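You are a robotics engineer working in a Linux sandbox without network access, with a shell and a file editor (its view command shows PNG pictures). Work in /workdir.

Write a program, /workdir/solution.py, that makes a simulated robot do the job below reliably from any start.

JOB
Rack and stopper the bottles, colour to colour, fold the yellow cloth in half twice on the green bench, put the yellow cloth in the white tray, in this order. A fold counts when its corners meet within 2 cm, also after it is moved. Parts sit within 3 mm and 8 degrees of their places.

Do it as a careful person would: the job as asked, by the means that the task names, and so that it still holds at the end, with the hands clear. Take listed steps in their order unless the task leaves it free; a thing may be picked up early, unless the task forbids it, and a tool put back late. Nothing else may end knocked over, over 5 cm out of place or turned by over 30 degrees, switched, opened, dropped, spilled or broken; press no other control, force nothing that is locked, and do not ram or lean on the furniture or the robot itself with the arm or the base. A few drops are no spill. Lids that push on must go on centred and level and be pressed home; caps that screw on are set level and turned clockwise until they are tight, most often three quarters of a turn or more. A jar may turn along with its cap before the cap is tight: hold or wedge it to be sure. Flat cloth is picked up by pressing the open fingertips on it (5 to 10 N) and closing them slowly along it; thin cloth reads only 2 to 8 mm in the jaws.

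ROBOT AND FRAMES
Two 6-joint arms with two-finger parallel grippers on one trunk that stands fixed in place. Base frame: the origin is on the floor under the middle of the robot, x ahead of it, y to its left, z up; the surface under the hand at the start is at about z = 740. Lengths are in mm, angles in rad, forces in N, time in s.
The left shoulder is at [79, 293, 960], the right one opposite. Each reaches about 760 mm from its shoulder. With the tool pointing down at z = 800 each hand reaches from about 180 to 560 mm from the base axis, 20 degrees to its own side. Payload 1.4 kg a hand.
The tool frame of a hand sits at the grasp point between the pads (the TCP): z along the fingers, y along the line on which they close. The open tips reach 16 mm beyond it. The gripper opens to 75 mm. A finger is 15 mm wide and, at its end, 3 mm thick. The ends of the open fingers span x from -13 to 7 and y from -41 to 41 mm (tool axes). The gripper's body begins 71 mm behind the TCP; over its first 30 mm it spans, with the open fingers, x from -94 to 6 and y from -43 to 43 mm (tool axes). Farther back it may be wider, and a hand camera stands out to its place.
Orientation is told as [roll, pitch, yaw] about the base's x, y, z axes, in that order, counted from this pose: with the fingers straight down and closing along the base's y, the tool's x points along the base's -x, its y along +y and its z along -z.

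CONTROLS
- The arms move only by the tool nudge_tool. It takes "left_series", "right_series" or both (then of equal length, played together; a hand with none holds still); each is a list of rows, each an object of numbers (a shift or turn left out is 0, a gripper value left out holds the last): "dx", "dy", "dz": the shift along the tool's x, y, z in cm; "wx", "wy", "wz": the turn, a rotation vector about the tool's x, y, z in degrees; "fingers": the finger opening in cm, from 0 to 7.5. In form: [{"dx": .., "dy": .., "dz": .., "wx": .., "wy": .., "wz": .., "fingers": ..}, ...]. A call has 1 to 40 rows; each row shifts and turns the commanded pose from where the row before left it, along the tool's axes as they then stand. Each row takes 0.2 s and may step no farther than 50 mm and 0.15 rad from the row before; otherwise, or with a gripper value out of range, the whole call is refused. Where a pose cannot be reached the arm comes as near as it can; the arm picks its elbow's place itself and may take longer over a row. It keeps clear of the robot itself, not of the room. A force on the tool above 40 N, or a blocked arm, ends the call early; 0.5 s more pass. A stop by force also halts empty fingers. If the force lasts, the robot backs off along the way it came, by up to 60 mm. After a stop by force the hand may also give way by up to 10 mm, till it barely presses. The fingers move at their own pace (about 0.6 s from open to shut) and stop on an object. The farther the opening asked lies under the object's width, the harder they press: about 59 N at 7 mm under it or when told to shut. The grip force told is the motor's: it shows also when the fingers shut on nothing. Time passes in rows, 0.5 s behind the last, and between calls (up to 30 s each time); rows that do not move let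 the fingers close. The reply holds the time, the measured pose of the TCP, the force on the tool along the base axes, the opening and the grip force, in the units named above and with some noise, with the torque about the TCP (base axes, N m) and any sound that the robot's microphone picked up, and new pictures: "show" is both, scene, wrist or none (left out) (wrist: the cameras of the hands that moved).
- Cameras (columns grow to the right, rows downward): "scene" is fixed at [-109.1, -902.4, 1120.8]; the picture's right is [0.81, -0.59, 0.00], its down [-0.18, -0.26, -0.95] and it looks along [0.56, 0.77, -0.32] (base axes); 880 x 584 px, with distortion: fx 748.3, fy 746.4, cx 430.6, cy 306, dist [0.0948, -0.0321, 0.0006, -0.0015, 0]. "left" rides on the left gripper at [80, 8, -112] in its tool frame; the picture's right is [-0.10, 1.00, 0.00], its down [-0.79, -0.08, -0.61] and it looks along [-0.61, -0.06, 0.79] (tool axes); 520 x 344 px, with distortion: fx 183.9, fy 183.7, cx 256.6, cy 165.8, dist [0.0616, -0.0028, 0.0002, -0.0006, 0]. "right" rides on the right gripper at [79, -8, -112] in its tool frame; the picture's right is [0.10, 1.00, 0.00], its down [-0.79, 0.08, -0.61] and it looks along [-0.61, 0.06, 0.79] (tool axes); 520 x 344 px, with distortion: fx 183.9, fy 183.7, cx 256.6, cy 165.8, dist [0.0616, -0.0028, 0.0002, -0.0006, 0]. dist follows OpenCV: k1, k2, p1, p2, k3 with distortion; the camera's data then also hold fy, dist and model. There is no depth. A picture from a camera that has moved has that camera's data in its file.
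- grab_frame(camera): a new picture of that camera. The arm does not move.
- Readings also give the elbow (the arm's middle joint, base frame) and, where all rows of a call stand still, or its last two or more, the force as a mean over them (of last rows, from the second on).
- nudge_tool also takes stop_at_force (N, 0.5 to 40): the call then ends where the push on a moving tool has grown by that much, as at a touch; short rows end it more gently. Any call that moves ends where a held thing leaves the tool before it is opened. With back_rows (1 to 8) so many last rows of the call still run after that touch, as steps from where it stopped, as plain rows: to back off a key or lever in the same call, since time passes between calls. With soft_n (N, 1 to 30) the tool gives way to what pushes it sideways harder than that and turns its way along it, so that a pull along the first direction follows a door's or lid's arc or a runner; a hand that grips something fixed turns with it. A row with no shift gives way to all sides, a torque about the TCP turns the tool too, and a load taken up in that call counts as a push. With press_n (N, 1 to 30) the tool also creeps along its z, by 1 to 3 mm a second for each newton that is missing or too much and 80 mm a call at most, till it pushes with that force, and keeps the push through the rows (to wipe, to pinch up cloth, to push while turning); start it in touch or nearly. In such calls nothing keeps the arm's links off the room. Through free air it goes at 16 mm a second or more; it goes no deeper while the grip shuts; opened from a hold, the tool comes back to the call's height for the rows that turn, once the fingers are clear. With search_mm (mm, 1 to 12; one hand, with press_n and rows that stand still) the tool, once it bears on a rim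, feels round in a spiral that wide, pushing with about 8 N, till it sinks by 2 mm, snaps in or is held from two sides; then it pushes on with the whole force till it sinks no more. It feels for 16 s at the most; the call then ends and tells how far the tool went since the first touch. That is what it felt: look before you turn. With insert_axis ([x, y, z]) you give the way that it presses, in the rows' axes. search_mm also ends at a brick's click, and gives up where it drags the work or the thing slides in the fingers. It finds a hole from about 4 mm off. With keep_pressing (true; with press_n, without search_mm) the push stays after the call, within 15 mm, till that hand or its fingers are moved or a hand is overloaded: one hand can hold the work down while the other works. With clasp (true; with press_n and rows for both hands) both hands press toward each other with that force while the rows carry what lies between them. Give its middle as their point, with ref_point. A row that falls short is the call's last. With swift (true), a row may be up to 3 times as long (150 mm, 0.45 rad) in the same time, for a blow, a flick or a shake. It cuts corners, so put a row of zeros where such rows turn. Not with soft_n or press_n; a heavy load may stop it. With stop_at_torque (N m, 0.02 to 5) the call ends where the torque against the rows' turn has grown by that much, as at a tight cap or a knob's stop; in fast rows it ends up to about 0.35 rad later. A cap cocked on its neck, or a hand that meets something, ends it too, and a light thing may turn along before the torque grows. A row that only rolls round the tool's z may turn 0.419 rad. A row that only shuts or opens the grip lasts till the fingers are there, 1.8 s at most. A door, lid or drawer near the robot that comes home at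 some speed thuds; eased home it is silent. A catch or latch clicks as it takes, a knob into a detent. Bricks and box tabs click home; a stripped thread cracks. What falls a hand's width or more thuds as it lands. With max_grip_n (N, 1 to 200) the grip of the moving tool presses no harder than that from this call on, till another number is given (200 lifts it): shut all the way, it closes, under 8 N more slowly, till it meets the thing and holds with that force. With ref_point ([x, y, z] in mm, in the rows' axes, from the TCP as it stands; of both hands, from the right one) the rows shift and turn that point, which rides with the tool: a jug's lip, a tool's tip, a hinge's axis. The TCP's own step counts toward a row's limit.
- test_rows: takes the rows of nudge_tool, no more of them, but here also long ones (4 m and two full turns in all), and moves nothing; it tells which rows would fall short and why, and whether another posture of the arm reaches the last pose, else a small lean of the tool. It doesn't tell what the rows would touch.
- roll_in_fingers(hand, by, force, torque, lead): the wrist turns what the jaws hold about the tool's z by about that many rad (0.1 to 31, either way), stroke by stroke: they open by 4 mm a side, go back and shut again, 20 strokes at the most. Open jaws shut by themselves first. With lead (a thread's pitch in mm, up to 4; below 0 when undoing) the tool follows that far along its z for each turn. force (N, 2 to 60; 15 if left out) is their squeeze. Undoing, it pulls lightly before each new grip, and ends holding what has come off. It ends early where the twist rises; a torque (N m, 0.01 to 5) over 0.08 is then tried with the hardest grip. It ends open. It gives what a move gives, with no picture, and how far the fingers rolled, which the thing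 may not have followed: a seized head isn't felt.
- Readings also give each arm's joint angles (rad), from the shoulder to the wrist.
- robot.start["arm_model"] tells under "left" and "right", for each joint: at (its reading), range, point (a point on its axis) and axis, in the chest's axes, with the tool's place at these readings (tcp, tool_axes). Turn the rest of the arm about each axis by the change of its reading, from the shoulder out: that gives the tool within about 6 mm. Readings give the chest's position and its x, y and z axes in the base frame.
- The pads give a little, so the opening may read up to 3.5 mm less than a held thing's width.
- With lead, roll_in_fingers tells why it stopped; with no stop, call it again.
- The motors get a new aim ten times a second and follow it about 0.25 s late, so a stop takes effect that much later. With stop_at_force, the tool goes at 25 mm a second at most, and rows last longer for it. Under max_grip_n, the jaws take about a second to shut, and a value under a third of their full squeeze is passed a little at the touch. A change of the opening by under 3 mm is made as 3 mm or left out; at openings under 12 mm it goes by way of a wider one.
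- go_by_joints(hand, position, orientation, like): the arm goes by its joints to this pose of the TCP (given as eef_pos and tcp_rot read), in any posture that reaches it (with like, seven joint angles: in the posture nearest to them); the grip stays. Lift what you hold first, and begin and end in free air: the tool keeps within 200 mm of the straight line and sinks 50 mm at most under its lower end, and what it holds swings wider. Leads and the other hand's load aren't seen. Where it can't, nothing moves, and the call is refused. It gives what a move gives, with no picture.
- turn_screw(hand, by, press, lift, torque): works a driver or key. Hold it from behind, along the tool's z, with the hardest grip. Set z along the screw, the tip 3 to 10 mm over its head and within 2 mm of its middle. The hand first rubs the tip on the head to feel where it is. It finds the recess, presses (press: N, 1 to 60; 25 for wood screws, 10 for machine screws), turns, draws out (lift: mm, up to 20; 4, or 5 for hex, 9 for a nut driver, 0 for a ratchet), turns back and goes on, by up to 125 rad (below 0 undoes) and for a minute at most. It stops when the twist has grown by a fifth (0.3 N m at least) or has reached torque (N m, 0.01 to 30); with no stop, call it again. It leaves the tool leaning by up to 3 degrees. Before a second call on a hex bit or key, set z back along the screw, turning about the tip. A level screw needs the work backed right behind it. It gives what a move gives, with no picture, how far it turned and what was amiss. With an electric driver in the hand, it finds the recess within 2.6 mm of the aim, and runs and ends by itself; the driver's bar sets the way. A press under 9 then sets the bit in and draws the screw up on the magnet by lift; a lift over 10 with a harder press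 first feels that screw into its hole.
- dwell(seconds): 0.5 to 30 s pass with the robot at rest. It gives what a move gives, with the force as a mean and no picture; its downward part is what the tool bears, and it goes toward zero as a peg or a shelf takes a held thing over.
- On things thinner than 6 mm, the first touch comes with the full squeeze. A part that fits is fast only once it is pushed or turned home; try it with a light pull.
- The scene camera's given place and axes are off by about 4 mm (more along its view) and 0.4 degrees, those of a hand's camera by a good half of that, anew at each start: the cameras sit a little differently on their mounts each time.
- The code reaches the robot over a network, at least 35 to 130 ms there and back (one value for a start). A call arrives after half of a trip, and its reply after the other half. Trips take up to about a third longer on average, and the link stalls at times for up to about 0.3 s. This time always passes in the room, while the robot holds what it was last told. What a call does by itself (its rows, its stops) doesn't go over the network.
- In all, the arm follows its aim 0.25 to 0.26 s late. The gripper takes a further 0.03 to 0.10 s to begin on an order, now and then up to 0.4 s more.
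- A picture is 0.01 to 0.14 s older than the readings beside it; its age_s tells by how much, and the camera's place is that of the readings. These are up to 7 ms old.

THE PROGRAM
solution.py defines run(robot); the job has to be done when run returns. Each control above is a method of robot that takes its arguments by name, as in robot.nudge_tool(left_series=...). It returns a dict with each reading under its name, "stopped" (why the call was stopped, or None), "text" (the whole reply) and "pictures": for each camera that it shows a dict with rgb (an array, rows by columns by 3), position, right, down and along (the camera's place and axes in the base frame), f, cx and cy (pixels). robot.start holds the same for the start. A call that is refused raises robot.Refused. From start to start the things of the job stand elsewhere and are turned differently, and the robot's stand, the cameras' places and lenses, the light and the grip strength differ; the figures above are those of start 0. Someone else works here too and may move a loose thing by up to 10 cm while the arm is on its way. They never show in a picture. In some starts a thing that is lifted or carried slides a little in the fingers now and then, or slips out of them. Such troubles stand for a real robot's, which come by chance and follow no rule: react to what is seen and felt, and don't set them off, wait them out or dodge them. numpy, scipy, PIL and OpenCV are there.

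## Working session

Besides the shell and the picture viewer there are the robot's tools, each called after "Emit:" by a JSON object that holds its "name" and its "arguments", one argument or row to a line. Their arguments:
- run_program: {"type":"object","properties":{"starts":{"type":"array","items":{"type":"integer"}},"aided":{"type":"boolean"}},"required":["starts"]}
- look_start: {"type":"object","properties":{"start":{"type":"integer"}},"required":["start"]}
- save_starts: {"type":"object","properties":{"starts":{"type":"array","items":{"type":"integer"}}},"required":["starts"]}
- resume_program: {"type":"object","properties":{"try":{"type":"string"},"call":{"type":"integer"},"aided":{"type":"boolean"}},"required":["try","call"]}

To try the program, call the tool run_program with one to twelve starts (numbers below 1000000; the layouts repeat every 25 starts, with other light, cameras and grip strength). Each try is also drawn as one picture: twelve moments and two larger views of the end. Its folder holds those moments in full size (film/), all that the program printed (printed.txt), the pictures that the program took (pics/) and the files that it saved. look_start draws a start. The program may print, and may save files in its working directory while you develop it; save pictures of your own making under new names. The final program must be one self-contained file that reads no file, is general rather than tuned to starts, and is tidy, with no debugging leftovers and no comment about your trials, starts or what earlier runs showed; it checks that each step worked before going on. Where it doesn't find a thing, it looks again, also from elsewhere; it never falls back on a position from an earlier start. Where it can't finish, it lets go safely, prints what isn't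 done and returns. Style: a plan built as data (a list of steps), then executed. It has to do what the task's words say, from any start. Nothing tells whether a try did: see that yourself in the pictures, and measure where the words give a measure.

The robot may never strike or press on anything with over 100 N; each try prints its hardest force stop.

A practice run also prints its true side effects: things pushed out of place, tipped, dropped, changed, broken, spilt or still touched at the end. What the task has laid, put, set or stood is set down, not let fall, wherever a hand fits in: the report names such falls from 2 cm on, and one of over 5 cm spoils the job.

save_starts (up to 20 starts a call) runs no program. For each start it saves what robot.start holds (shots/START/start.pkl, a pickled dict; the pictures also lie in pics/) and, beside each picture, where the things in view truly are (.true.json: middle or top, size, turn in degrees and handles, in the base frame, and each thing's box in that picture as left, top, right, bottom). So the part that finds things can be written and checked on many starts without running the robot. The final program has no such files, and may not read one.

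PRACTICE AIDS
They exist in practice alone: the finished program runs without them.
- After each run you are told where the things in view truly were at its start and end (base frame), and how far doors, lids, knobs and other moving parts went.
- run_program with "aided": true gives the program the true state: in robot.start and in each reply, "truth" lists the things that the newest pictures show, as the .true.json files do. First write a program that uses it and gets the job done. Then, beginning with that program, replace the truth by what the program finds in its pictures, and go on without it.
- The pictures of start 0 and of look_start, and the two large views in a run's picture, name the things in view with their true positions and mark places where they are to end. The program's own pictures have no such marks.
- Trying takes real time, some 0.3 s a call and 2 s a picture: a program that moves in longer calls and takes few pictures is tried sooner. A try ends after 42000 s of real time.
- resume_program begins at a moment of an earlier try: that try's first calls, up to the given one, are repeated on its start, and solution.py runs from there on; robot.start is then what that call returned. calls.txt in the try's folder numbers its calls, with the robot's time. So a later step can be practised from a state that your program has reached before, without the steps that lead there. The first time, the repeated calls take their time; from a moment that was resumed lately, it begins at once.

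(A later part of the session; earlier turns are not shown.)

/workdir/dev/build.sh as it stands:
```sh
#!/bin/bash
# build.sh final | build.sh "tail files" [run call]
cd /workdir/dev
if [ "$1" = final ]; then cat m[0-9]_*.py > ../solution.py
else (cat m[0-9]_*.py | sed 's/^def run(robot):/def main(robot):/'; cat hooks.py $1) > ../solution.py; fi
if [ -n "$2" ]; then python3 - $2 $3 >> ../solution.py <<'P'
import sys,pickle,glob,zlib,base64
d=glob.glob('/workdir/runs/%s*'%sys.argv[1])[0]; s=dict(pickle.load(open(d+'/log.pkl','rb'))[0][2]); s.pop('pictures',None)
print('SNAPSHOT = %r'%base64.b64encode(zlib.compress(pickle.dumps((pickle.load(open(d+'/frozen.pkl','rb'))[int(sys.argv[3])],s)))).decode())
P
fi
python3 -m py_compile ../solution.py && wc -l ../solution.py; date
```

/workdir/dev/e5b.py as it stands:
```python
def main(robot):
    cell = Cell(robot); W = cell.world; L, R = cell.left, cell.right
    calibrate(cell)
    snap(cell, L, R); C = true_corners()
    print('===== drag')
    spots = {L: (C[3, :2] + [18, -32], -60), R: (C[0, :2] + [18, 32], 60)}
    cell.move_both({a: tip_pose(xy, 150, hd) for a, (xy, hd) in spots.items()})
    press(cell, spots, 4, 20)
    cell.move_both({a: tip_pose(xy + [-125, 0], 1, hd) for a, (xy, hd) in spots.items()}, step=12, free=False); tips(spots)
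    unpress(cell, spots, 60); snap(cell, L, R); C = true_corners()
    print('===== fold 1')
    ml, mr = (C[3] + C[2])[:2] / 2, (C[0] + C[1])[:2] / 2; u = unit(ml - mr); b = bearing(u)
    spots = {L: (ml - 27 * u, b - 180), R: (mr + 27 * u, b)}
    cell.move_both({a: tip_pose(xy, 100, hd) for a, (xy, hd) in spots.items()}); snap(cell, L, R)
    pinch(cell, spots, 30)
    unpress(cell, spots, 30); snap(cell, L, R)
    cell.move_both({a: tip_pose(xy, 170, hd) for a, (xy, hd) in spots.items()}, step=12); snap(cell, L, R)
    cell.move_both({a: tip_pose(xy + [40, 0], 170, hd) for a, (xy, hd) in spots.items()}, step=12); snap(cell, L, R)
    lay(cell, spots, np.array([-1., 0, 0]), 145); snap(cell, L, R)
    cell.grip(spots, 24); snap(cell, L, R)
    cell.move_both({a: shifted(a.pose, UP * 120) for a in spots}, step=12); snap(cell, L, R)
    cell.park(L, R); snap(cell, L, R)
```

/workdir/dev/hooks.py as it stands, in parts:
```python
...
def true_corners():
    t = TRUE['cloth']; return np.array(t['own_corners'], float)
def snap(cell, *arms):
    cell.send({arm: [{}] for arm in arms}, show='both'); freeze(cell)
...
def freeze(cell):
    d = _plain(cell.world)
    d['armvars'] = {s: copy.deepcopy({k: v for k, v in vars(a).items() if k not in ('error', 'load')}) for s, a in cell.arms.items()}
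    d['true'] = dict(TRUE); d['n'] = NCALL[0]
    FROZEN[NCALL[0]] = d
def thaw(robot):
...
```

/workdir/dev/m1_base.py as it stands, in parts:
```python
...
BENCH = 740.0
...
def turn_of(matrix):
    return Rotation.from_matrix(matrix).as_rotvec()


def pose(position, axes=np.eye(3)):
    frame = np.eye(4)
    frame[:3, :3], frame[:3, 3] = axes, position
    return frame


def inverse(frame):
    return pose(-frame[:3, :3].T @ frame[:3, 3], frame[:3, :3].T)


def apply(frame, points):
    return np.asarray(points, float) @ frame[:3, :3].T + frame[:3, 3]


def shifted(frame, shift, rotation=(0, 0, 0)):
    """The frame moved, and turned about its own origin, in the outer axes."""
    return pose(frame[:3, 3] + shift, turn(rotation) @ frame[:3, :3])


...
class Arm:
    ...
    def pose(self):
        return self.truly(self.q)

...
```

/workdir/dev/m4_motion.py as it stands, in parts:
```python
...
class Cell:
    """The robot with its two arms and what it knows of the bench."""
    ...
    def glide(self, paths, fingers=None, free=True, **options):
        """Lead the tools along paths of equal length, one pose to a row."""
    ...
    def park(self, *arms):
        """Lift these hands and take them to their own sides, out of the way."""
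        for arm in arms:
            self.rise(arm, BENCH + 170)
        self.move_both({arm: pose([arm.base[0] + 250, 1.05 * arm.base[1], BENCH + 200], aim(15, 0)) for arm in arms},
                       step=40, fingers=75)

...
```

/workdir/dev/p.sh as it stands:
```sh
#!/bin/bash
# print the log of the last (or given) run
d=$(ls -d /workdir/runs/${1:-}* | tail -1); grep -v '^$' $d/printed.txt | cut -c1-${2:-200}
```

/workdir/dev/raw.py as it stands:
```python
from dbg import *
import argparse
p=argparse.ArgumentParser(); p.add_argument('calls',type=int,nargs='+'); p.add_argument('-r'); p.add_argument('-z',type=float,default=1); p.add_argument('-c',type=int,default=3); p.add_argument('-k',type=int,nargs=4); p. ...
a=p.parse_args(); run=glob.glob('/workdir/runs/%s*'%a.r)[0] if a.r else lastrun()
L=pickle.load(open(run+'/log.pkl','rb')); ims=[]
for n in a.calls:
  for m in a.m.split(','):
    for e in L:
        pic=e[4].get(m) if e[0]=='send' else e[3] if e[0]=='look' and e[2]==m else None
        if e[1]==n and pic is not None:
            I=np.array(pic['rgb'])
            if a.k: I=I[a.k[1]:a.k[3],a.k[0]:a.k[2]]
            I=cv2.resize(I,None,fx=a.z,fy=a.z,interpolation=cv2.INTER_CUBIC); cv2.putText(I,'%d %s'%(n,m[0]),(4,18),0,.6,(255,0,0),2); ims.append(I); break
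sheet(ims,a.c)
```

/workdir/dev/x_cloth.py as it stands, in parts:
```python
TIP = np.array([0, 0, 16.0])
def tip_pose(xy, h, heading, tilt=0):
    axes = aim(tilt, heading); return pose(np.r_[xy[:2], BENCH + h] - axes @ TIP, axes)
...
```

```bash
cd /workdir && dev/p.sh | awk '/===== drag/,0' | cut -c1-170
```

```text
===== drag
#21 45s move_both L[382.1 173.3 906.3] t0 w75.0 F[-4.  3. -1.] R[384.9 -94.1 905.7] t0 w75.0 F[-3. -2. -2.] 
#22 46s move_both<press:1132 L[382.6 173.9 797.2] t0 w19.7 F[ 3. -2.  1.] R[384.  -94.5 796.2] t0 w20.2 F[-4. -3.  1.] 
#23 48s move_both<press:1133 L[380.5 173.5 765.3] t0 w19.7 F[-3.  2.  2.] R[384.9 -92.8 767.3] t0 w20.2 F[ 1. -0.  1.] 
#24 50s move_both<press:1134 L[379.5 175.1 760.7] t0 w19.7 F[-4.  2.  4.] R[384.8 -94.2 757.2] t0 w20.2 F[-3. -1.  3.] 
   CLOTH [[367, -126, 741], [664, -129, 742], [662, 210, 741], [364, 206, 745]] 
#25 51s press L[379.2 175.1 760.5] t1 w19.7 F[ 1. -1.  6.] R[384.6 -94.2 756.8] t0 w20.2 F[-2. -0.  3.] 
tips [array([379. , 175.1, 744.5]), array([384.6, -94.2, 740.8])]
#26 55s move_both L[271.2 170.3 762.4] t3 w19.6 F[ 4. -0.  7.] R[263.9 -92.3 757.5] t1 w20.2 F[ 4.  1. -0.] 
   CLOTH [[249, -127, 741], [546, -146, 742], [561, 193, 741], [262, 203, 744]] 
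tips [array([271.9, 170.2, 746.4]), array([264. , -92.2, 741.5])]
#27 56s unpress L[272.5 171.2 763.7] t3 w19.7 F[ 2. -1. -1.] R[264.3 -92.5 757.8] t1 w20.2 F[ 0. -1. -0.] 
   CLOTH [[249, -127, 741], [546, -146, 742], [561, 193, 741], [261, 203, 744]] 
#28 TROUBLE [array([271.7, 172.5, 767.3]), array([264.3, -92.6, 758. ])] ['right hand out of reach, approached as far as the arm can: row 1 (row 1: the arm would meet the
Traceback (most recent call last):
  File "solution.py", line 1122, in run
    try: main(robot)
         ~~~~^^^^^^^
  File "solution.py", line 1172, in main
    unpress(cell, spots, 60); snap(cell, L, R); C = true_corners()
    ~~~~~~~^^^^^^^^^^^^^^^^^
  File "solution.py", line 1140, in unpress
    cell.move_both({a: shifted(a.pose, UP * h) for a in arms}, step=10)
    ~~~~~~~~~~~~~~^^^^^^^^^^^^^^^^^^^^^^^^^^^^^^^^^^^^^^^^^^^^^^^^^^^^^
  File "solution.py", line 827, in move_both
    return self.glide({arm: line(arm.pose, goal, rows=rows) for arm, goal in goals.items()}, **options)
           ~~~~~~~~~~^^^^^^^^^^^^^^^^^^^^^^^^^^^^^^^^^^^^^^^^^^^^^^^^^^^^^^^^^^^^^^^^^^^^^^^^^^^^^^^^^^
  File "solution.py", line 1117, in _g
    freeze(self); r = f(self, *a, **k); freeze(self); return r
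                      ~^^^^^^^^^^^^^^^
  File "solution.py", line 818, in glide
    if not self.send(rows, **options):
           ~~~~~~~~~^^^^^^^^^^^^^^^^^
  File "solution.py", line 1061, in _send
    try: ok = _send0(self, rows, **o)
              ~~~~~~^^^^^^^^^^^^^^^^^
  File "solution.py", line 803, in send
    raise Trouble("an arm did not get where it was sent")
<run_path>.Trouble: an arm did not get where it was sent
real time 64
```

```bash
cd /workdir && dev/p.sh "" 900 | grep TROUBLE; cd dev; cat > e6b.py <<'E'
def row_to(a, b):
    s = inverse(a) @ b
    return dict(zip(("dx", "dy", "dz", "wx", "wy", "wz"), map(float, np.r_[s[:3, 3] / 10, np.degrees(turn_of(s[:3, :3]))])))
def main(robot):
    import re
    cell = Cell(robot); L, R = cell.left, cell.right
    cell.park(L, R)
    def limit(x, yc, hd, tilt):
        ser = {}
        for a, sg in ((L, 1), (R, -1)):
            gs = [tip_pose([x, yc + sg * 200], 100, -sg * hd, tilt)] + [tip_pose([x, yc + sg * d], 5, -sg * hd, tilt) for d in range(200, 50, -5)]
            cur = a.command; ser[a.side + '_series'] = []
            for g in gs: ser[a.side + '_series'].append(row_to(cur, g)); cur = g
        t = robot.test_rows(**ser)['text']
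        if 'every row' in t: return 'ok'
        m = min((int(n), w) for n, w in re.findall(r'\(row (\d+): ([^;]*)', t))
        return '%d%s' % (200 - 5 * (m[0] - 2), 'o' if 'other' in m[1] else 'b' if 'body' in m[1] else '?')
    for hd in (0, 30, 45, 60, 75, 90, 105):
        for tilt in (-6, 0, 6, 15):
            print(hd, tilt, [[limit(x, yc, hd, tilt) for yc in (-160, -60, 40)] for x in (270, 390)])
E
./build.sh "x_cloth.py e6b.py"
```

```text
#28 TROUBLE [array([271.7, 172.5, 767.3]), array([264.3, -92.6, 758. ])] ['right hand out of reach, approached as far as the arm can: row 1 (row 1: the arm would meet the other arm; short by 5.0 mm and 0.0 rad)']
1182 ../solution.py
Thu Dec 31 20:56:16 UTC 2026
```

Emit:
{"name": "run_program", "arguments": {
  "starts": [5],
  "aided": true
}}

```text
start 5: the program ran to its end; ended at 13 s after 169 calls; force stops 0; side effects: none; picture: runs/013_start5/film.png
truly, at the start (base frame, mm): bottle rack middle [440.0, 360.0, 753.0], turned -90.0 degrees; red density bottle middle [620.0, 288.0, 783.0], turned -90.0 degrees; red stopper middle [550.0, 360.0, 765.0], turned -90.0 degrees; blue density bottle middle [620.0, 432.0, 783.0], turned -90.0 degrees; blue stopper middle [550.0, 288.0, 765.0], turned -90.0 degrees; black density bottle middle [620.0, 360.0, 783.0], turned -90.0 degrees; black stopper middle [550.0, 432.0, 765.0], turned -90.0 degrees; yellow cloth middle [514.0, 40.0, 741.0], its own corners [[367.0, -126.0, 741.0], [664.0, -129.0, 742.0], [662.0, 210.0, 741.0], [364.0, 206.0, 746.0]], 100% lying open; green bench top [520.0, 40.0, 740.0], turned -90.0 degrees; cloth tray top [510.0, -290.0, 744.0], turned -90.0 degrees; white tray middle [510.0, -290.0, 752.0], turned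 -90.0 degrees
truly, at the end (base frame, mm): bottle rack middle [440.0, 360.0, 753.0], turned -90.0 degrees; red density bottle middle [620.0, 288.0, 783.0], turned -90.0 degrees; red stopper middle [550.0, 360.0, 765.0], turned -90.0 degrees; blue density bottle middle [620.0, 432.0, 783.0], turned -90.0 degrees; blue stopper middle [550.0, 288.0, 765.0], turned -90.0 degrees; black density bottle middle [620.0, 360.0, 783.0], turned -90.0 degrees; black stopper middle [550.0, 432.0, 765.0], turned -90.0 degrees; yellow cloth middle [514.0, 40.0, 741.0], its own corners [[367.0, -126.0, 741.0], [664.0, -129.0, 742.0], [662.0, 210.0, 741.0], [364.0, 206.0, 746.0]], 100% lying open; green bench top [520.0, 40.0, 740.0], turned -90.0 degrees; cloth tray top [510.0, -290.0, 744.0], turned -90.0 degrees; white tray middle [510.0, -290.0, 752.0], turned -90.0 degrees; bottle tray middle [590.0, 360.0, 748.0], turned -90.0 degrees
```

```bash
cd /workdir && dev/p.sh "" 700 | tail -n +3
```

```text
0 -6 [['ok', 'ok', '75o'], ['100?', 'ok', 'ok']]
0 0 [['ok', 'ok', 'ok'], ['70?', 'ok', 'ok']]
0 6 [['ok', '75o', 'ok'], ['ok', 'ok', '70o']]
0 15 [['200b', '200b', '200b'], ['ok', 'ok', '70o']]
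30 -6 [['95o', '105o', 'ok'], ['125?', 'ok', 'ok']]
30 0 [['85o', '95o', 'ok'], ['90?', '90o', '90o']]
30 6 [['75o', 'ok', 'ok'], ['55?', '80o', 'ok']]
30 15 [['200b', '200b', '200b'], ['ok', '65o', 'ok']]
45 -6 [['ok', 'ok', '120o'], ['125?', 'ok', 'ok']]
45 0 [['95o', '105o', 'ok'], ['90?', 'ok', '100o']]
45 6 [['80o', 'ok', 'ok'], ['55?', '85o', 'ok']]
45 15 [['60o', 'ok', 'ok'], ['ok', '65o', 'ok']]
60 -6 [['ok', '130o', 'ok'], ['125?', 'ok', 'ok']]
60 0 [['ok', 'ok', '115o'], ['100o', 'ok', 'ok']]
60 6 [['85o', 'ok', '100o'], ['55?', '90o', 'ok']]
60 15 [['60o', 'ok', '75o'], ['ok', '65o', 'ok']]
75 -6 [['125o', 'ok', 'ok'], ['115?', '130o', 'ok']]
75 0 [['ok', 'ok', '120o'], ['105o', 'ok', 'ok']]
75 6 [['ok', '100o', 'ok'], ['55?', 'ok', '95o']]
75 15 [['ok', 'ok', '75o'], ['ok', '65o', 'ok']]
90 -6 [['ok', '140o', 'ok'], ['125o', 'ok', 'ok']]
90 0 [['ok', '120o', 'ok'], ['75?', 'ok', '115o']]
90 6 [['90o', 'ok', '105o'], ['ok', '95o', 'ok']]
90 15 [['60o', '70o', 'ok'], ['ok', 'ok', '65o']]
105 -6 [['ok', 'ok', 'ok'], ['85?', 'ok', 'ok']]
105 0 [['ok', '120o', 'ok'], ['105o', 'ok', 'ok']]
105 6 [['ok', 'ok', 'ok'], ['ok', 'ok', '95o']]
105 15 [['205?', 'ok', '75o'], ['ok', '65o', 'ok']]
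real time 34
```

```bash
cd /workdir/dev
sed -i 's/def tip_pose(xy, h, heading, tilt=0):/def tip_pose(xy, h, heading, tilt=None):\n    tilt = TILT[0] if tilt is None else tilt/; s/^TIP = .*/TIP = np.array([2, 0, 16.0]); TILT = [10]/' x_cloth.py; sed -i 's/\[-125, 0\]/[-115, 0]/' e5b.py;  ./build.sh "x_cloth.py e5b.py"
```

```text
1185 ../solution.py
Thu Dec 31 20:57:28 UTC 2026
```

Emit:
{"name": "run_program", "arguments": {
  "starts": [5],
  "aided": true
}}

```text
start 5: the program ran to its end; ended at 101 s after 51 calls; force stops 0; side effects: none; picture: runs/014_start5/film.png
truly, at the start (base frame, mm): bottle rack middle [440.0, 360.0, 753.0], turned -90.0 degrees; red density bottle middle [620.0, 288.0, 783.0], turned -90.0 degrees; red stopper middle [550.0, 360.0, 765.0], turned -90.0 degrees; blue density bottle middle [620.0, 432.0, 783.0], turned -90.0 degrees; blue stopper middle [550.0, 288.0, 765.0], turned -90.0 degrees; black density bottle middle [620.0, 360.0, 783.0], turned -90.0 degrees; black stopper middle [550.0, 432.0, 765.0], turned -90.0 degrees; yellow cloth middle [514.0, 40.0, 741.0], its own corners [[367.0, -126.0, 741.0], [664.0, -129.0, 742.0], [662.0, 210.0, 741.0], [364.0, 206.0, 746.0]], 100% lying open; green bench top [520.0, 40.0, 740.0], turned -90.0 degrees; cloth tray top [510.0, -290.0, 744.0], turned -90.0 degrees; white tray middle [510.0, -290.0, 752.0], turned -90.0 degrees
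truly, at the end (base frame, mm): bottle rack middle [440.0, 360.0, 753.0], turned -90.0 degrees; red density bottle middle [620.0, 288.0, 783.0], turned -90.0 degrees; red stopper middle [550.0, 360.0, 765.0], turned -90.0 degrees; blue density bottle middle [620.0, 432.0, 783.0], turned -90.0 degrees; blue stopper middle [550.0, 288.0, 765.0], turned -90.0 degrees; black density bottle middle [620.0, 360.0, 783.0], turned -90.0 degrees; black stopper middle [550.0, 432.0, 765.0], turned -90.0 degrees; yellow cloth middle [353.0, 32.0, 744.0], its own corners [[403.0, -143.0, 741.0], [419.0, -132.0, 741.0], [438.0, 198.0, 741.0], [381.0, 192.0, 741.0]], 51% lying open; green bench top [520.0, 40.0, 740.0], turned -90.0 degrees; cloth tray top [510.0, -290.0, 744.0], turned -90.0 degrees; white tray middle [510.0, -290.0, 752.0], turned -90.0 degrees; bottle tray middle [590.0, 360.0, 748.0], turned -90.0 degrees
```

```bash
cd /workdir && dev/p.sh | awk '/===== drag/,0' | cut -c1-170 | tail -n +8
```

```text
tips [array([379.7, 174.5, 745. ]), array([384.5, -93. , 742.7])]
#24 52s move_both L[284.2 168.1 763.1] t13 w19.6 F[ 4. -1.  7.] R[278.3 -90.1 760.9] t12 w20.1 F[3. 0. 4.] 
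   CLOTH [[262, -122, 741], [561, -143, 742], [574, 196, 741], [274, 200, 744]] 
tips [array([285.8, 167.1, 747. ]), array([279.2, -89.1, 744.8])]
#25 54s unpress L[286.1 168.9 764.7] t13 w19.7 F[ 4. -1.  1.] R[279.3 -90.2 761.6] t12 w20.2 F[ 2.  1. -0.] 
   CLOTH [[262, -122, 741], [561, -143, 742], [574, 196, 741], [274, 199, 744]] 
#26 56s move_both<unpress:1141 L[287.  168.6 826.1] t13 w19.7 F[ 0.  1. -2.] R[281.5 -89.  822.9] t12 w20.2 F[ 0. -0. -2.] 
   CLOTH [[263, -122, 741], [561, -143, 742], [574, 196, 741], [276, 205, 745]] 
#27 57s snap L[287.1 168.6 826. ] t13 w19.7 F[ 0. -0. -3.] R[281.6 -88.7 823.2] t13 w20.2 F[ 0.  1. -2.] 
===== fold 1
#28 59s move_both L[424.8 172.5 857.1] t10 w19.7 F[0. 0. 0.] R[ 414.  -107.1  856.3] t10 w20.2 F[-6. -3.  0.] 
#29 60s snap L[424.8 172.6 857. ] t10 w19.7 F[-4.  0.  0.] R[ 414.  -107.1  856.5] t10 w20.2 F[-3. -1.  1.] 
#30 62s move_both<press:1133<pinch:1143 L[423.2 173.9 796.4] t10 w29.8 F[-2.  0.  2.] R[ 413.9 -106.1  795.3] t10 w30.3 F[-2.  0.  2.] 
#31 63s move_both<press:1134<pinch:1143 L[423.  173.6 766.7] t10 w29.8 F[ 0. -0.  2.] R[ 412.6 -107.   765.9] t10 w30.3 F[1. 1. 0.] 
#32 65s move_both<press:1135<pinch:1143 L[420.7 174.9 760.9] t10 w29.8 F[-1. -1.  6.] R[ 410.5 -107.5  759. ] t10 w30.3 F[-1. -1.  3.] 
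#33 66s press<pinch:1143 L[419.7 174.5 760. ] t10 w29.8 F[-1.  1.  9.] R[ 409.3 -106.8  757.8] t10 w30.3 F[-2. -1.  9.] 
tips [array([419.4, 173.7, 743.9]), array([ 409.2, -106.1,  741.7])]
#34 69s pinch L[419.8 174.5 760. ] t10 w2.4 F[ 1. -1.  9.] R[ 409.4 -106.9  757.9] t10 w2.0 F[ 0.  0. 10.] 
   CLOTH [[285, -133, 741], [532, -140, 743], [556, 198, 741], [292, 206, 745]] 
tips [array([419.6, 173.7, 743.9]), array([ 409.4, -106.2,  741.8])]
#35 70s unpress L[420.6 174.7 761.6] t10 w2.4 F[-1. -0.  4.] R[ 409.9 -106.7  758.9] t10 w2.0 F[2. 1. 4.] 
#36 72s move_both<unpress:1141 L[420.3 173.7 788.9] t11 w2.4 F[-2.  2. -2.] R[ 411.2 -105.9  788.8] t10 w2.0 F[ 1.  1. -1.] 
   CLOTH [[286, -132, 741], [533, -140, 741], [551, 198, 741], [295, 207, 745]] 
#37 73s snap L[420.5 173.9 789. ] t11 w2.4 F[-0. -0. -2.] R[ 411.3 -106.   788.9] t10 w2.0 F[-1.  1. -1.] 
#38 77s move_both L[422.8 172.4 925. ] t10 w2.4 F[-2.  1. -3.] R[ 414.4 -106.2  925.6] t10 w2.0 F[ 1.  1. -2.] 
   CLOTH [[403, -138, 779], [411, -117, 771], [409, 207, 787], [368, 193, 789]] 
#39 78s snap L[423.4 172.6 925.9] t10 w2.4 F[ 0. -1. -2.] R[ 414.4 -106.1  925.6] t10 w2.0 F[-0.  1. -1.] 
   CLOTH [[401, -137, 779], [410, -117, 771], [405, 206, 788], [372, 194, 789]] 
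#40 79s move_both L[463.2 173.6 926. ] t10 w2.4 F[-5.  1. -1.] R[ 452.3 -106.1  925.6] t10 w2.0 F[-6. -2. -2.] 
   CLOTH [[438, -137, 780], [447, -116, 771], [445, 208, 789], [410, 194, 790]] 
#41 80s snap L[463.3 173.7 926.2] t10 w2.4 F[-5.  1. -1.] R[ 452.8 -105.9  925.7] t10 w2.0 F[-4. -2. -2.] 
   CLOTH [[440, -136, 780], [448, -116, 771], [441, 207, 790], [408, 194, 791]] 
#42 87s lay L[301.7 173.9 767.6] t10 w2.4 F[ 3. -1.  6.] R[ 287.2 -103.8  765.1] t11 w2.0 F[1. 1. 2.] 
   CLOTH [[402, -144, 741], [418, -133, 741], [437, 198, 741], [381, 192, 741]] 
#43 87s snap L[301.6 174.  767.6] t10 w2.4 F[3. 0. 6.] R[ 287.2 -103.8  765.1] t11 w2.0 F[ 0. -0.  2.] 
#44 89s grip L[295.9 175.6 764.6] t9 w24.3 F[-0.  0.  2.] R[ 284.4 -105.7  762.5] t10 w24.0 F[-0. -0.  2.] 
   CLOTH [[403, -143, 741], [419, -132, 741], [438, 198, 741], [381, 192, 741]] 
#45 90s snap L[295.9 175.6 764.6] t9 w24.3 F[1. 0. 2.] R[ 284.5 -105.7  762.5] t10 w24.0 F[ 0. -0.  2.] 
#46 93s move_both L[296.  176.6 885.3] t9 w24.3 F[ 1. -0. -2.] R[ 283.4 -107.   883.2] t10 w24.0 F[ 2.  0. -2.] 
#47 94s snap L[296.  175.9 885.4] t9 w24.3 F[ 0.  0. -2.] R[ 283.4 -106.9  883.3] t10 w24.0 F[ 0.  1. -3.] 
#48 95s move<rise:872<park:832 L[295.2 174.9 910.1] t9 w24.3 F[ 2. -1. -2.] 
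#49 96s move<rise:872<park:832 R[ 282.9 -107.8  910.9] t10 w24.0 F[ 1. -1. -2.] 
#50 100s move_both<park:833 L[307.3 313.9 940.7] t15 w75.0 F[ 0. -1. -2.] R[ 311.  -314.2  940.1] t15 w75.0 F[-4.  1. -2.] 
#51 101s snap L[307.3 313.8 940.8] t15 w75.0 F[ 1. -0. -2.] R[ 311.1 -314.7  939.4] t15 w75.0 F[-3.  0. -2.] 
real time 160
```

```bash
cd /workdir/dev && python3 raw.py 34 37 39 43 45 47 -m scene -k 230 130 700 470 -z 0.92 -c 3; cp ../pics/a.png ../pics/b.png; python3 raw.py 34 39 43 47 -m left,right -k 60 0 460 260 -z 0.82 -c 4
```

```text
(no output)
```

View /workdir/pics/b.png

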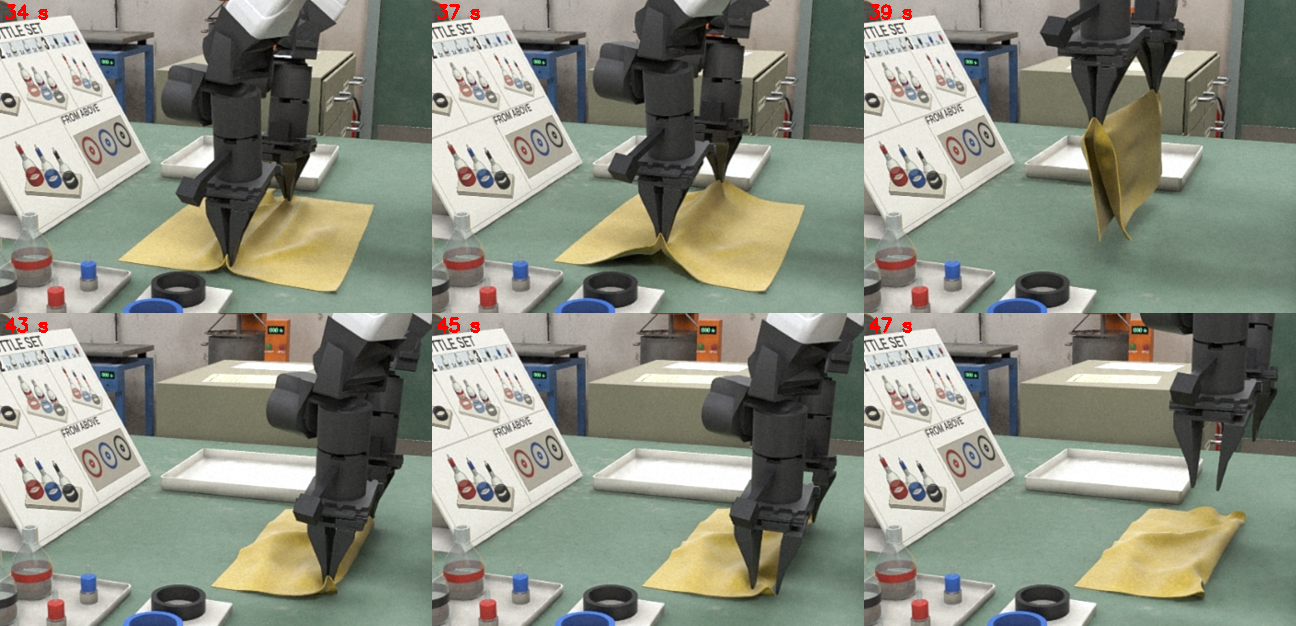

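View /workdir/pics/a.png

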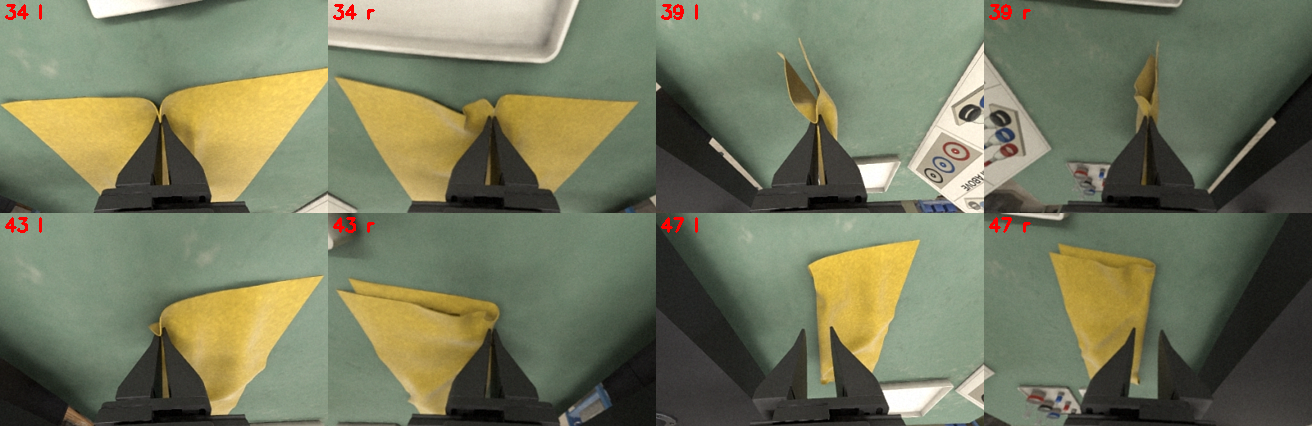

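```bash
cd /workdir/dev && python3 raw.py 41 47 -m scene -k 380 180 700 460 -z 2 -c 2; cp ../pics/a.png ../pics/b.png; python3 raw.py 34 37 41 47 -m right -k 150 30 350 190 -z 1.6 -c 4; python3 -c "
from dbg import *
a,b=[cv2.imread('/workdir/pics/%s.png'%n)[...,::-1] for n in 'ab']; cv2.imwrite('/workdir/pics/a.png',np.vstack([b,a])[...,::-1])"
```

```text
(no output)
```

View /workdir/pics/a.png

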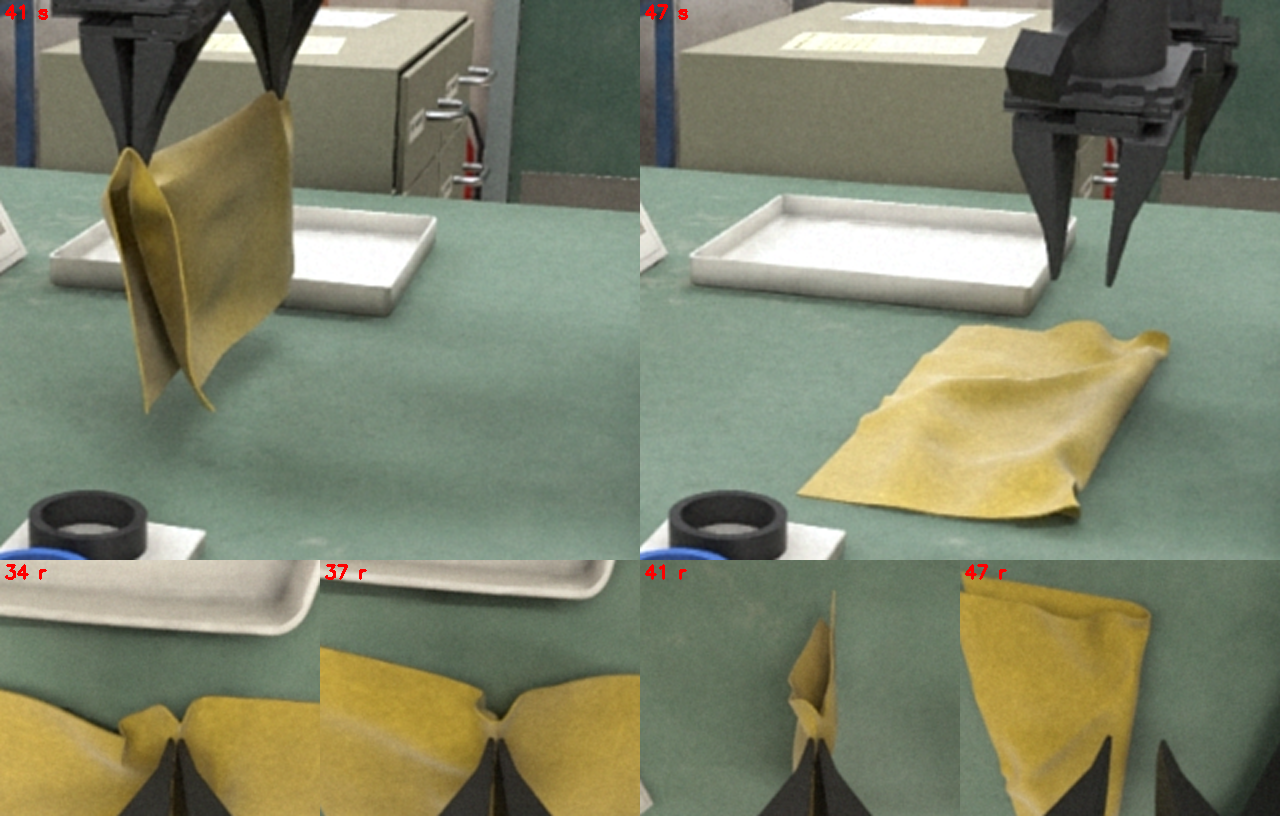

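```bash
cd /workdir/dev && cat >> x_cloth.py <<'E'
def mism():
    C = true_corners(); return 'pairs R %s L %s' % (C[1] - C[0], C[2] - C[3])
def via(cell, arms, pts, step=10, show=None):
    """pts: (x shift vector, tip height) relative to the present xy"""
    paths = {}
    for a in arms:
        p = a.pose; p0 = p; z0 = apply(p0, TIP)[2] - BENCH; paths[a] = []; last = np.array([0, 0, z0])
        for d, h in pts:
            now = np.r_[d, h]; n = max(2, int(np.ceil(np.linalg.norm(now - last) / step)))
            paths[a] += [shifted(p0, last + (now - last) * (k + 1) / n - [0, 0, z0]) for k in range(n)]; last = now
    cell.glide(paths, **({'show': show} if show else {})); freeze(cell)
E
cat > e7.py <<'E'
def main(robot):
    cell = thaw(robot); L, R = cell.left, cell.right; A = [L, R]
    def at(x, h): via(cell, A, [([x - (L.pose[0, 3] + R.pose[0, 3]) / 2, 0], h)], 16)
    for name, x0, pts in [
        ('+x 1.2', 270, [(20, 140), (170, 10)]),
        ('-x 1.7', 490, [(-20, 140), (-220, 10)]),
        ('+x 1.7', 270, [(20, 140), (220, 10)]),
        ('-x low first', 490, [(-10, 140), (-60, 95), (-140, 95), (-220, 10)]),
        ('-x shallow first', 490, [(-10, 135), (-110, 105), (-220, 10)])]:
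        print('=====', name)
        at((L.pose[0, 3] + R.pose[0, 3]) / 2, 160); at(x0, 160); snap(cell, L, R); print('HANG', mism())
        via(cell, A, [([d, 0], h) for d, h in pts], 9, 'both'); print('RESULT', name, mism())
E
./build.sh "x_cloth.py e7.py" 014 41
```

```text
1186 ../solution.py
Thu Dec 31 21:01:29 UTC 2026Traceback (most recent call last):
  File "<stdin>", line 3, in <module>
IndexError: list index out of range
```

Emit:
{"name": "resume_program", "arguments": {
  "try": "014_start5",
  "call": 41,
  "aided": true
}}

```text
start 5: the program ran to its end; ended at 80 s after 0 calls; force stops 0; side effects: bottle cloth is still touched; picture: runs/015_start5/film.png
truly, at the start (base frame, mm): bottle rack middle [440.0, 360.0, 753.0], turned -90.0 degrees; red density bottle middle [620.0, 288.0, 783.0], turned -90.0 degrees; red stopper middle [550.0, 360.0, 765.0], turned -90.0 degrees; blue density bottle middle [620.0, 432.0, 783.0], turned -90.0 degrees; blue stopper middle [550.0, 288.0, 765.0], turned -90.0 degrees; black density bottle middle [620.0, 360.0, 783.0], turned -90.0 degrees; black stopper middle [550.0, 432.0, 765.0], turned -90.0 degrees; yellow cloth middle [514.0, 40.0, 741.0], its own corners [[367.0, -126.0, 741.0], [664.0, -129.0, 742.0], [662.0, 210.0, 741.0], [364.0, 206.0, 746.0]], 100% lying open; green bench top [520.0, 40.0, 740.0], turned -90.0 degrees; cloth tray top [510.0, -290.0, 744.0], turned -90.0 degrees; white tray middle [510.0, -290.0, 752.0], turned -90.0 degrees
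truly, at the end (base frame, mm): bottle rack middle [440.0, 360.0, 753.0], turned -90.0 degrees; red density bottle middle [620.0, 288.0, 783.0], turned -90.0 degrees; red stopper middle [550.0, 360.0, 765.0], turned -90.0 degrees; blue density bottle middle [620.0, 432.0, 783.0], turned -90.0 degrees; blue stopper middle [550.0, 288.0, 765.0], turned -90.0 degrees; black density bottle middle [620.0, 360.0, 783.0], turned -90.0 degrees; black stopper middle [550.0, 432.0, 765.0], turned -90.0 degrees; yellow cloth middle [453.0, 35.0, 845.0], its own corners [[440.0, -136.0, 780.0], [449.0, -116.0, 771.0], [441.0, 207.0, 790.0], [408.0, 194.0, 791.0]], 15% lying open; green bench top [520.0, 40.0, 740.0], turned -90.0 degrees; white tray middle [510.0, -290.0, 752.0], turned -90.0 degrees; bottle tray middle [590.0, 360.0, 748.0], turned -90.0 degrees; density bottle leaflet middle [784.0, -31.0, 873.0], turned -89.0 degrees
```

```bash
cd /workdir && dev/p.sh | cut -c1-150 | grep -v 'via<at'
```

```text
Traceback (most recent call last):
  File "solution.py", line 1122, in run
    try: main(robot)
         ~~~~^^^^^^^
  File "solution.py", line 1176, in main
    cell = thaw(robot); L, R = cell.left, cell.right; A = [L, R]
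  File "solution.py", line 1103, in thaw
    p, start = pickle.loads(zlib.decompress(base64.b64decode(SNAPSHOT)))
                                                             ^^^^^^^^
NameError: name 'SNAPSHOT' is not defined
real time 95
```

```bash
cd /workdir/dev && sed -i 's/int(sys.argv\[3\])/int(sys.argv[2])/' build.sh && ./build.sh "x_cloth.py e7.py" 014 41
```

```text
1187 ../solution.py
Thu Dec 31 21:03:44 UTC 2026
```

Emit:
{"name": "resume_program", "arguments": {
  "try": "014_start5",
  "call": 41,
  "aided": true
}}

```text
start 5: the program ran to its end; ended at 140 s after 20 calls; force stops 0; side effects: bottle cloth is still touched; picture: runs/016_start5/film.png
truly, at the start (base frame, mm): bottle rack middle [440.0, 360.0, 753.0], turned -90.0 degrees; red density bottle middle [620.0, 288.0, 783.0], turned -90.0 degrees; red stopper middle [550.0, 360.0, 765.0], turned -90.0 degrees; blue density bottle middle [620.0, 432.0, 783.0], turned -90.0 degrees; blue stopper middle [550.0, 288.0, 765.0], turned -90.0 degrees; black density bottle middle [620.0, 360.0, 783.0], turned -90.0 degrees; black stopper middle [550.0, 432.0, 765.0], turned -90.0 degrees; yellow cloth middle [514.0, 40.0, 741.0], its own corners [[367.0, -126.0, 741.0], [664.0, -129.0, 742.0], [662.0, 210.0, 741.0], [364.0, 206.0, 746.0]], 100% lying open; green bench top [520.0, 40.0, 740.0], turned -90.0 degrees; cloth tray top [510.0, -290.0, 744.0], turned -90.0 degrees; white tray middle [510.0, -290.0, 752.0], turned -90.0 degrees
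truly, at the end (base frame, mm): bottle rack middle [440.0, 360.0, 753.0], turned -90.0 degrees; red density bottle middle [620.0, 288.0, 783.0], turned -90.0 degrees; red stopper middle [550.0, 360.0, 765.0], turned -90.0 degrees; blue density bottle middle [620.0, 432.0, 783.0], turned -90.0 degrees; blue stopper middle [550.0, 288.0, 765.0], turned -90.0 degrees; black density bottle middle [620.0, 360.0, 783.0], turned -90.0 degrees; black stopper middle [550.0, 432.0, 765.0], turned -90.0 degrees; yellow cloth middle [336.0, 27.0, 744.0], its own corners [[385.0, -149.0, 741.0], [387.0, -132.0, 754.0], [414.0, 196.0, 742.0], [411.0, 190.0, 741.0]], 48% lying open; green bench top [520.0, 40.0, 740.0], turned -90.0 degrees; cloth tray top [510.0, -290.0, 744.0], turned -90.0 degrees; white tray middle [510.0, -290.0, 752.0], turned -90.0 degrees; bottle tray middle [590.0, 360.0, 748.0], turned -90.0 degrees
```

```bash
cd /workdir && dev/p.sh | cut -c1-150 | grep -E 'RESULT|HANG|snap|^#[0-9]+ [0-9]+s via |Error|Trouble|real'
```

```text
#44 85s snap L[275.1 173.8 917. ] t10 w2.4 F[ 4. -2.  1.] R[ 266.4 -104.3  916.6] t10 w2.0 F[2. 2. 0.] 
HANG pairs R [ 7. 20. -9.] L [40. 14. -1.]
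#45 91s via L[445.4 172.2 766.5] t11 w2.4 F[-4.  1.  2.] R[ 437.4 -103.4  766.9] t10 w2.0 F[-4. -1.  1.] 
RESULT +x 1.2 pairs R [16. 20. -1.] L [ 6.  4. -6.]
#48 96s snap L[495.  168.2 914.8] t11 w2.4 F[-5.  1. -1.] R[ 486.1 -104.7  917.3] t10 w2.0 F[-5. -2. -2.] 
HANG pairs R [15. 30.  0.] L [22. 14.  0.]
#49 103s via L[278.1 165.9 766.6] t11 w2.4 F[ 2. -0.  1.] R[ 266.4 -104.2  766.6] t11 w2.0 F[2. 1. 1.] 
RESULT -x 1.7 pairs R [ 7. 18. 12.] L [6. 6. 1.]
#52 107s snap L[276.2 167.  917.4] t11 w2.4 F[ 2.  0. -1.] R[ 263.6 -105.8  917.3] t11 w2.0 F[2. 1. 0.] 
HANG pairs R [10. 25.  1.] L [9. 7. 5.]
#53 114s via L[495.1 167.9 767.7] t11 w2.4 F[-4.  2.  2.] R[ 482.9 -105.5  764.8] t11 w2.0 F[-6. -3.  1.] 
RESULT +x 1.7 pairs R [17. 19. -2.] L [ 5.  3. -4.]
#56 119s snap L[496.6 166.5 917.4] t11 w2.4 F[-4.  1. -1.] R[ 483.9 -106.3  918.4] t11 w2.0 F[-6. -2. -2.] 
HANG pairs R [16. 20.  2.] L [19. 13.  2.]
#57 126s via L[276.7 167.6 765. ] t11 w2.4 F[ 2. -1.  1.] R[ 263.4 -105.5  765.4] t11 w2.0 F[ 1. -1.  3.] 
RESULT -x low first pairs R [ 5. 16. 13.] L [7. 6. 0.]
#60 133s snap L[497.1 166.7 915.9] t11 w2.2 F[-6.  2. -1.] R[ 485.1 -105.9  915.7] t11 w2.0 F[-5. -3. -1.] 
HANG pairs R [10. 18.  3.] L [8. 8. 5.]
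#61 140s via L[277.8 167.8 766.4] t11 w2.4 F[ 1. -0.  3.] R[ 265.2 -105.8  764.4] t11 w2.0 F[ 1. -0.  3.] 
RESULT -x shallow first pairs R [ 2. 17. 13.] L [3. 6. 1.]
real time 168
```

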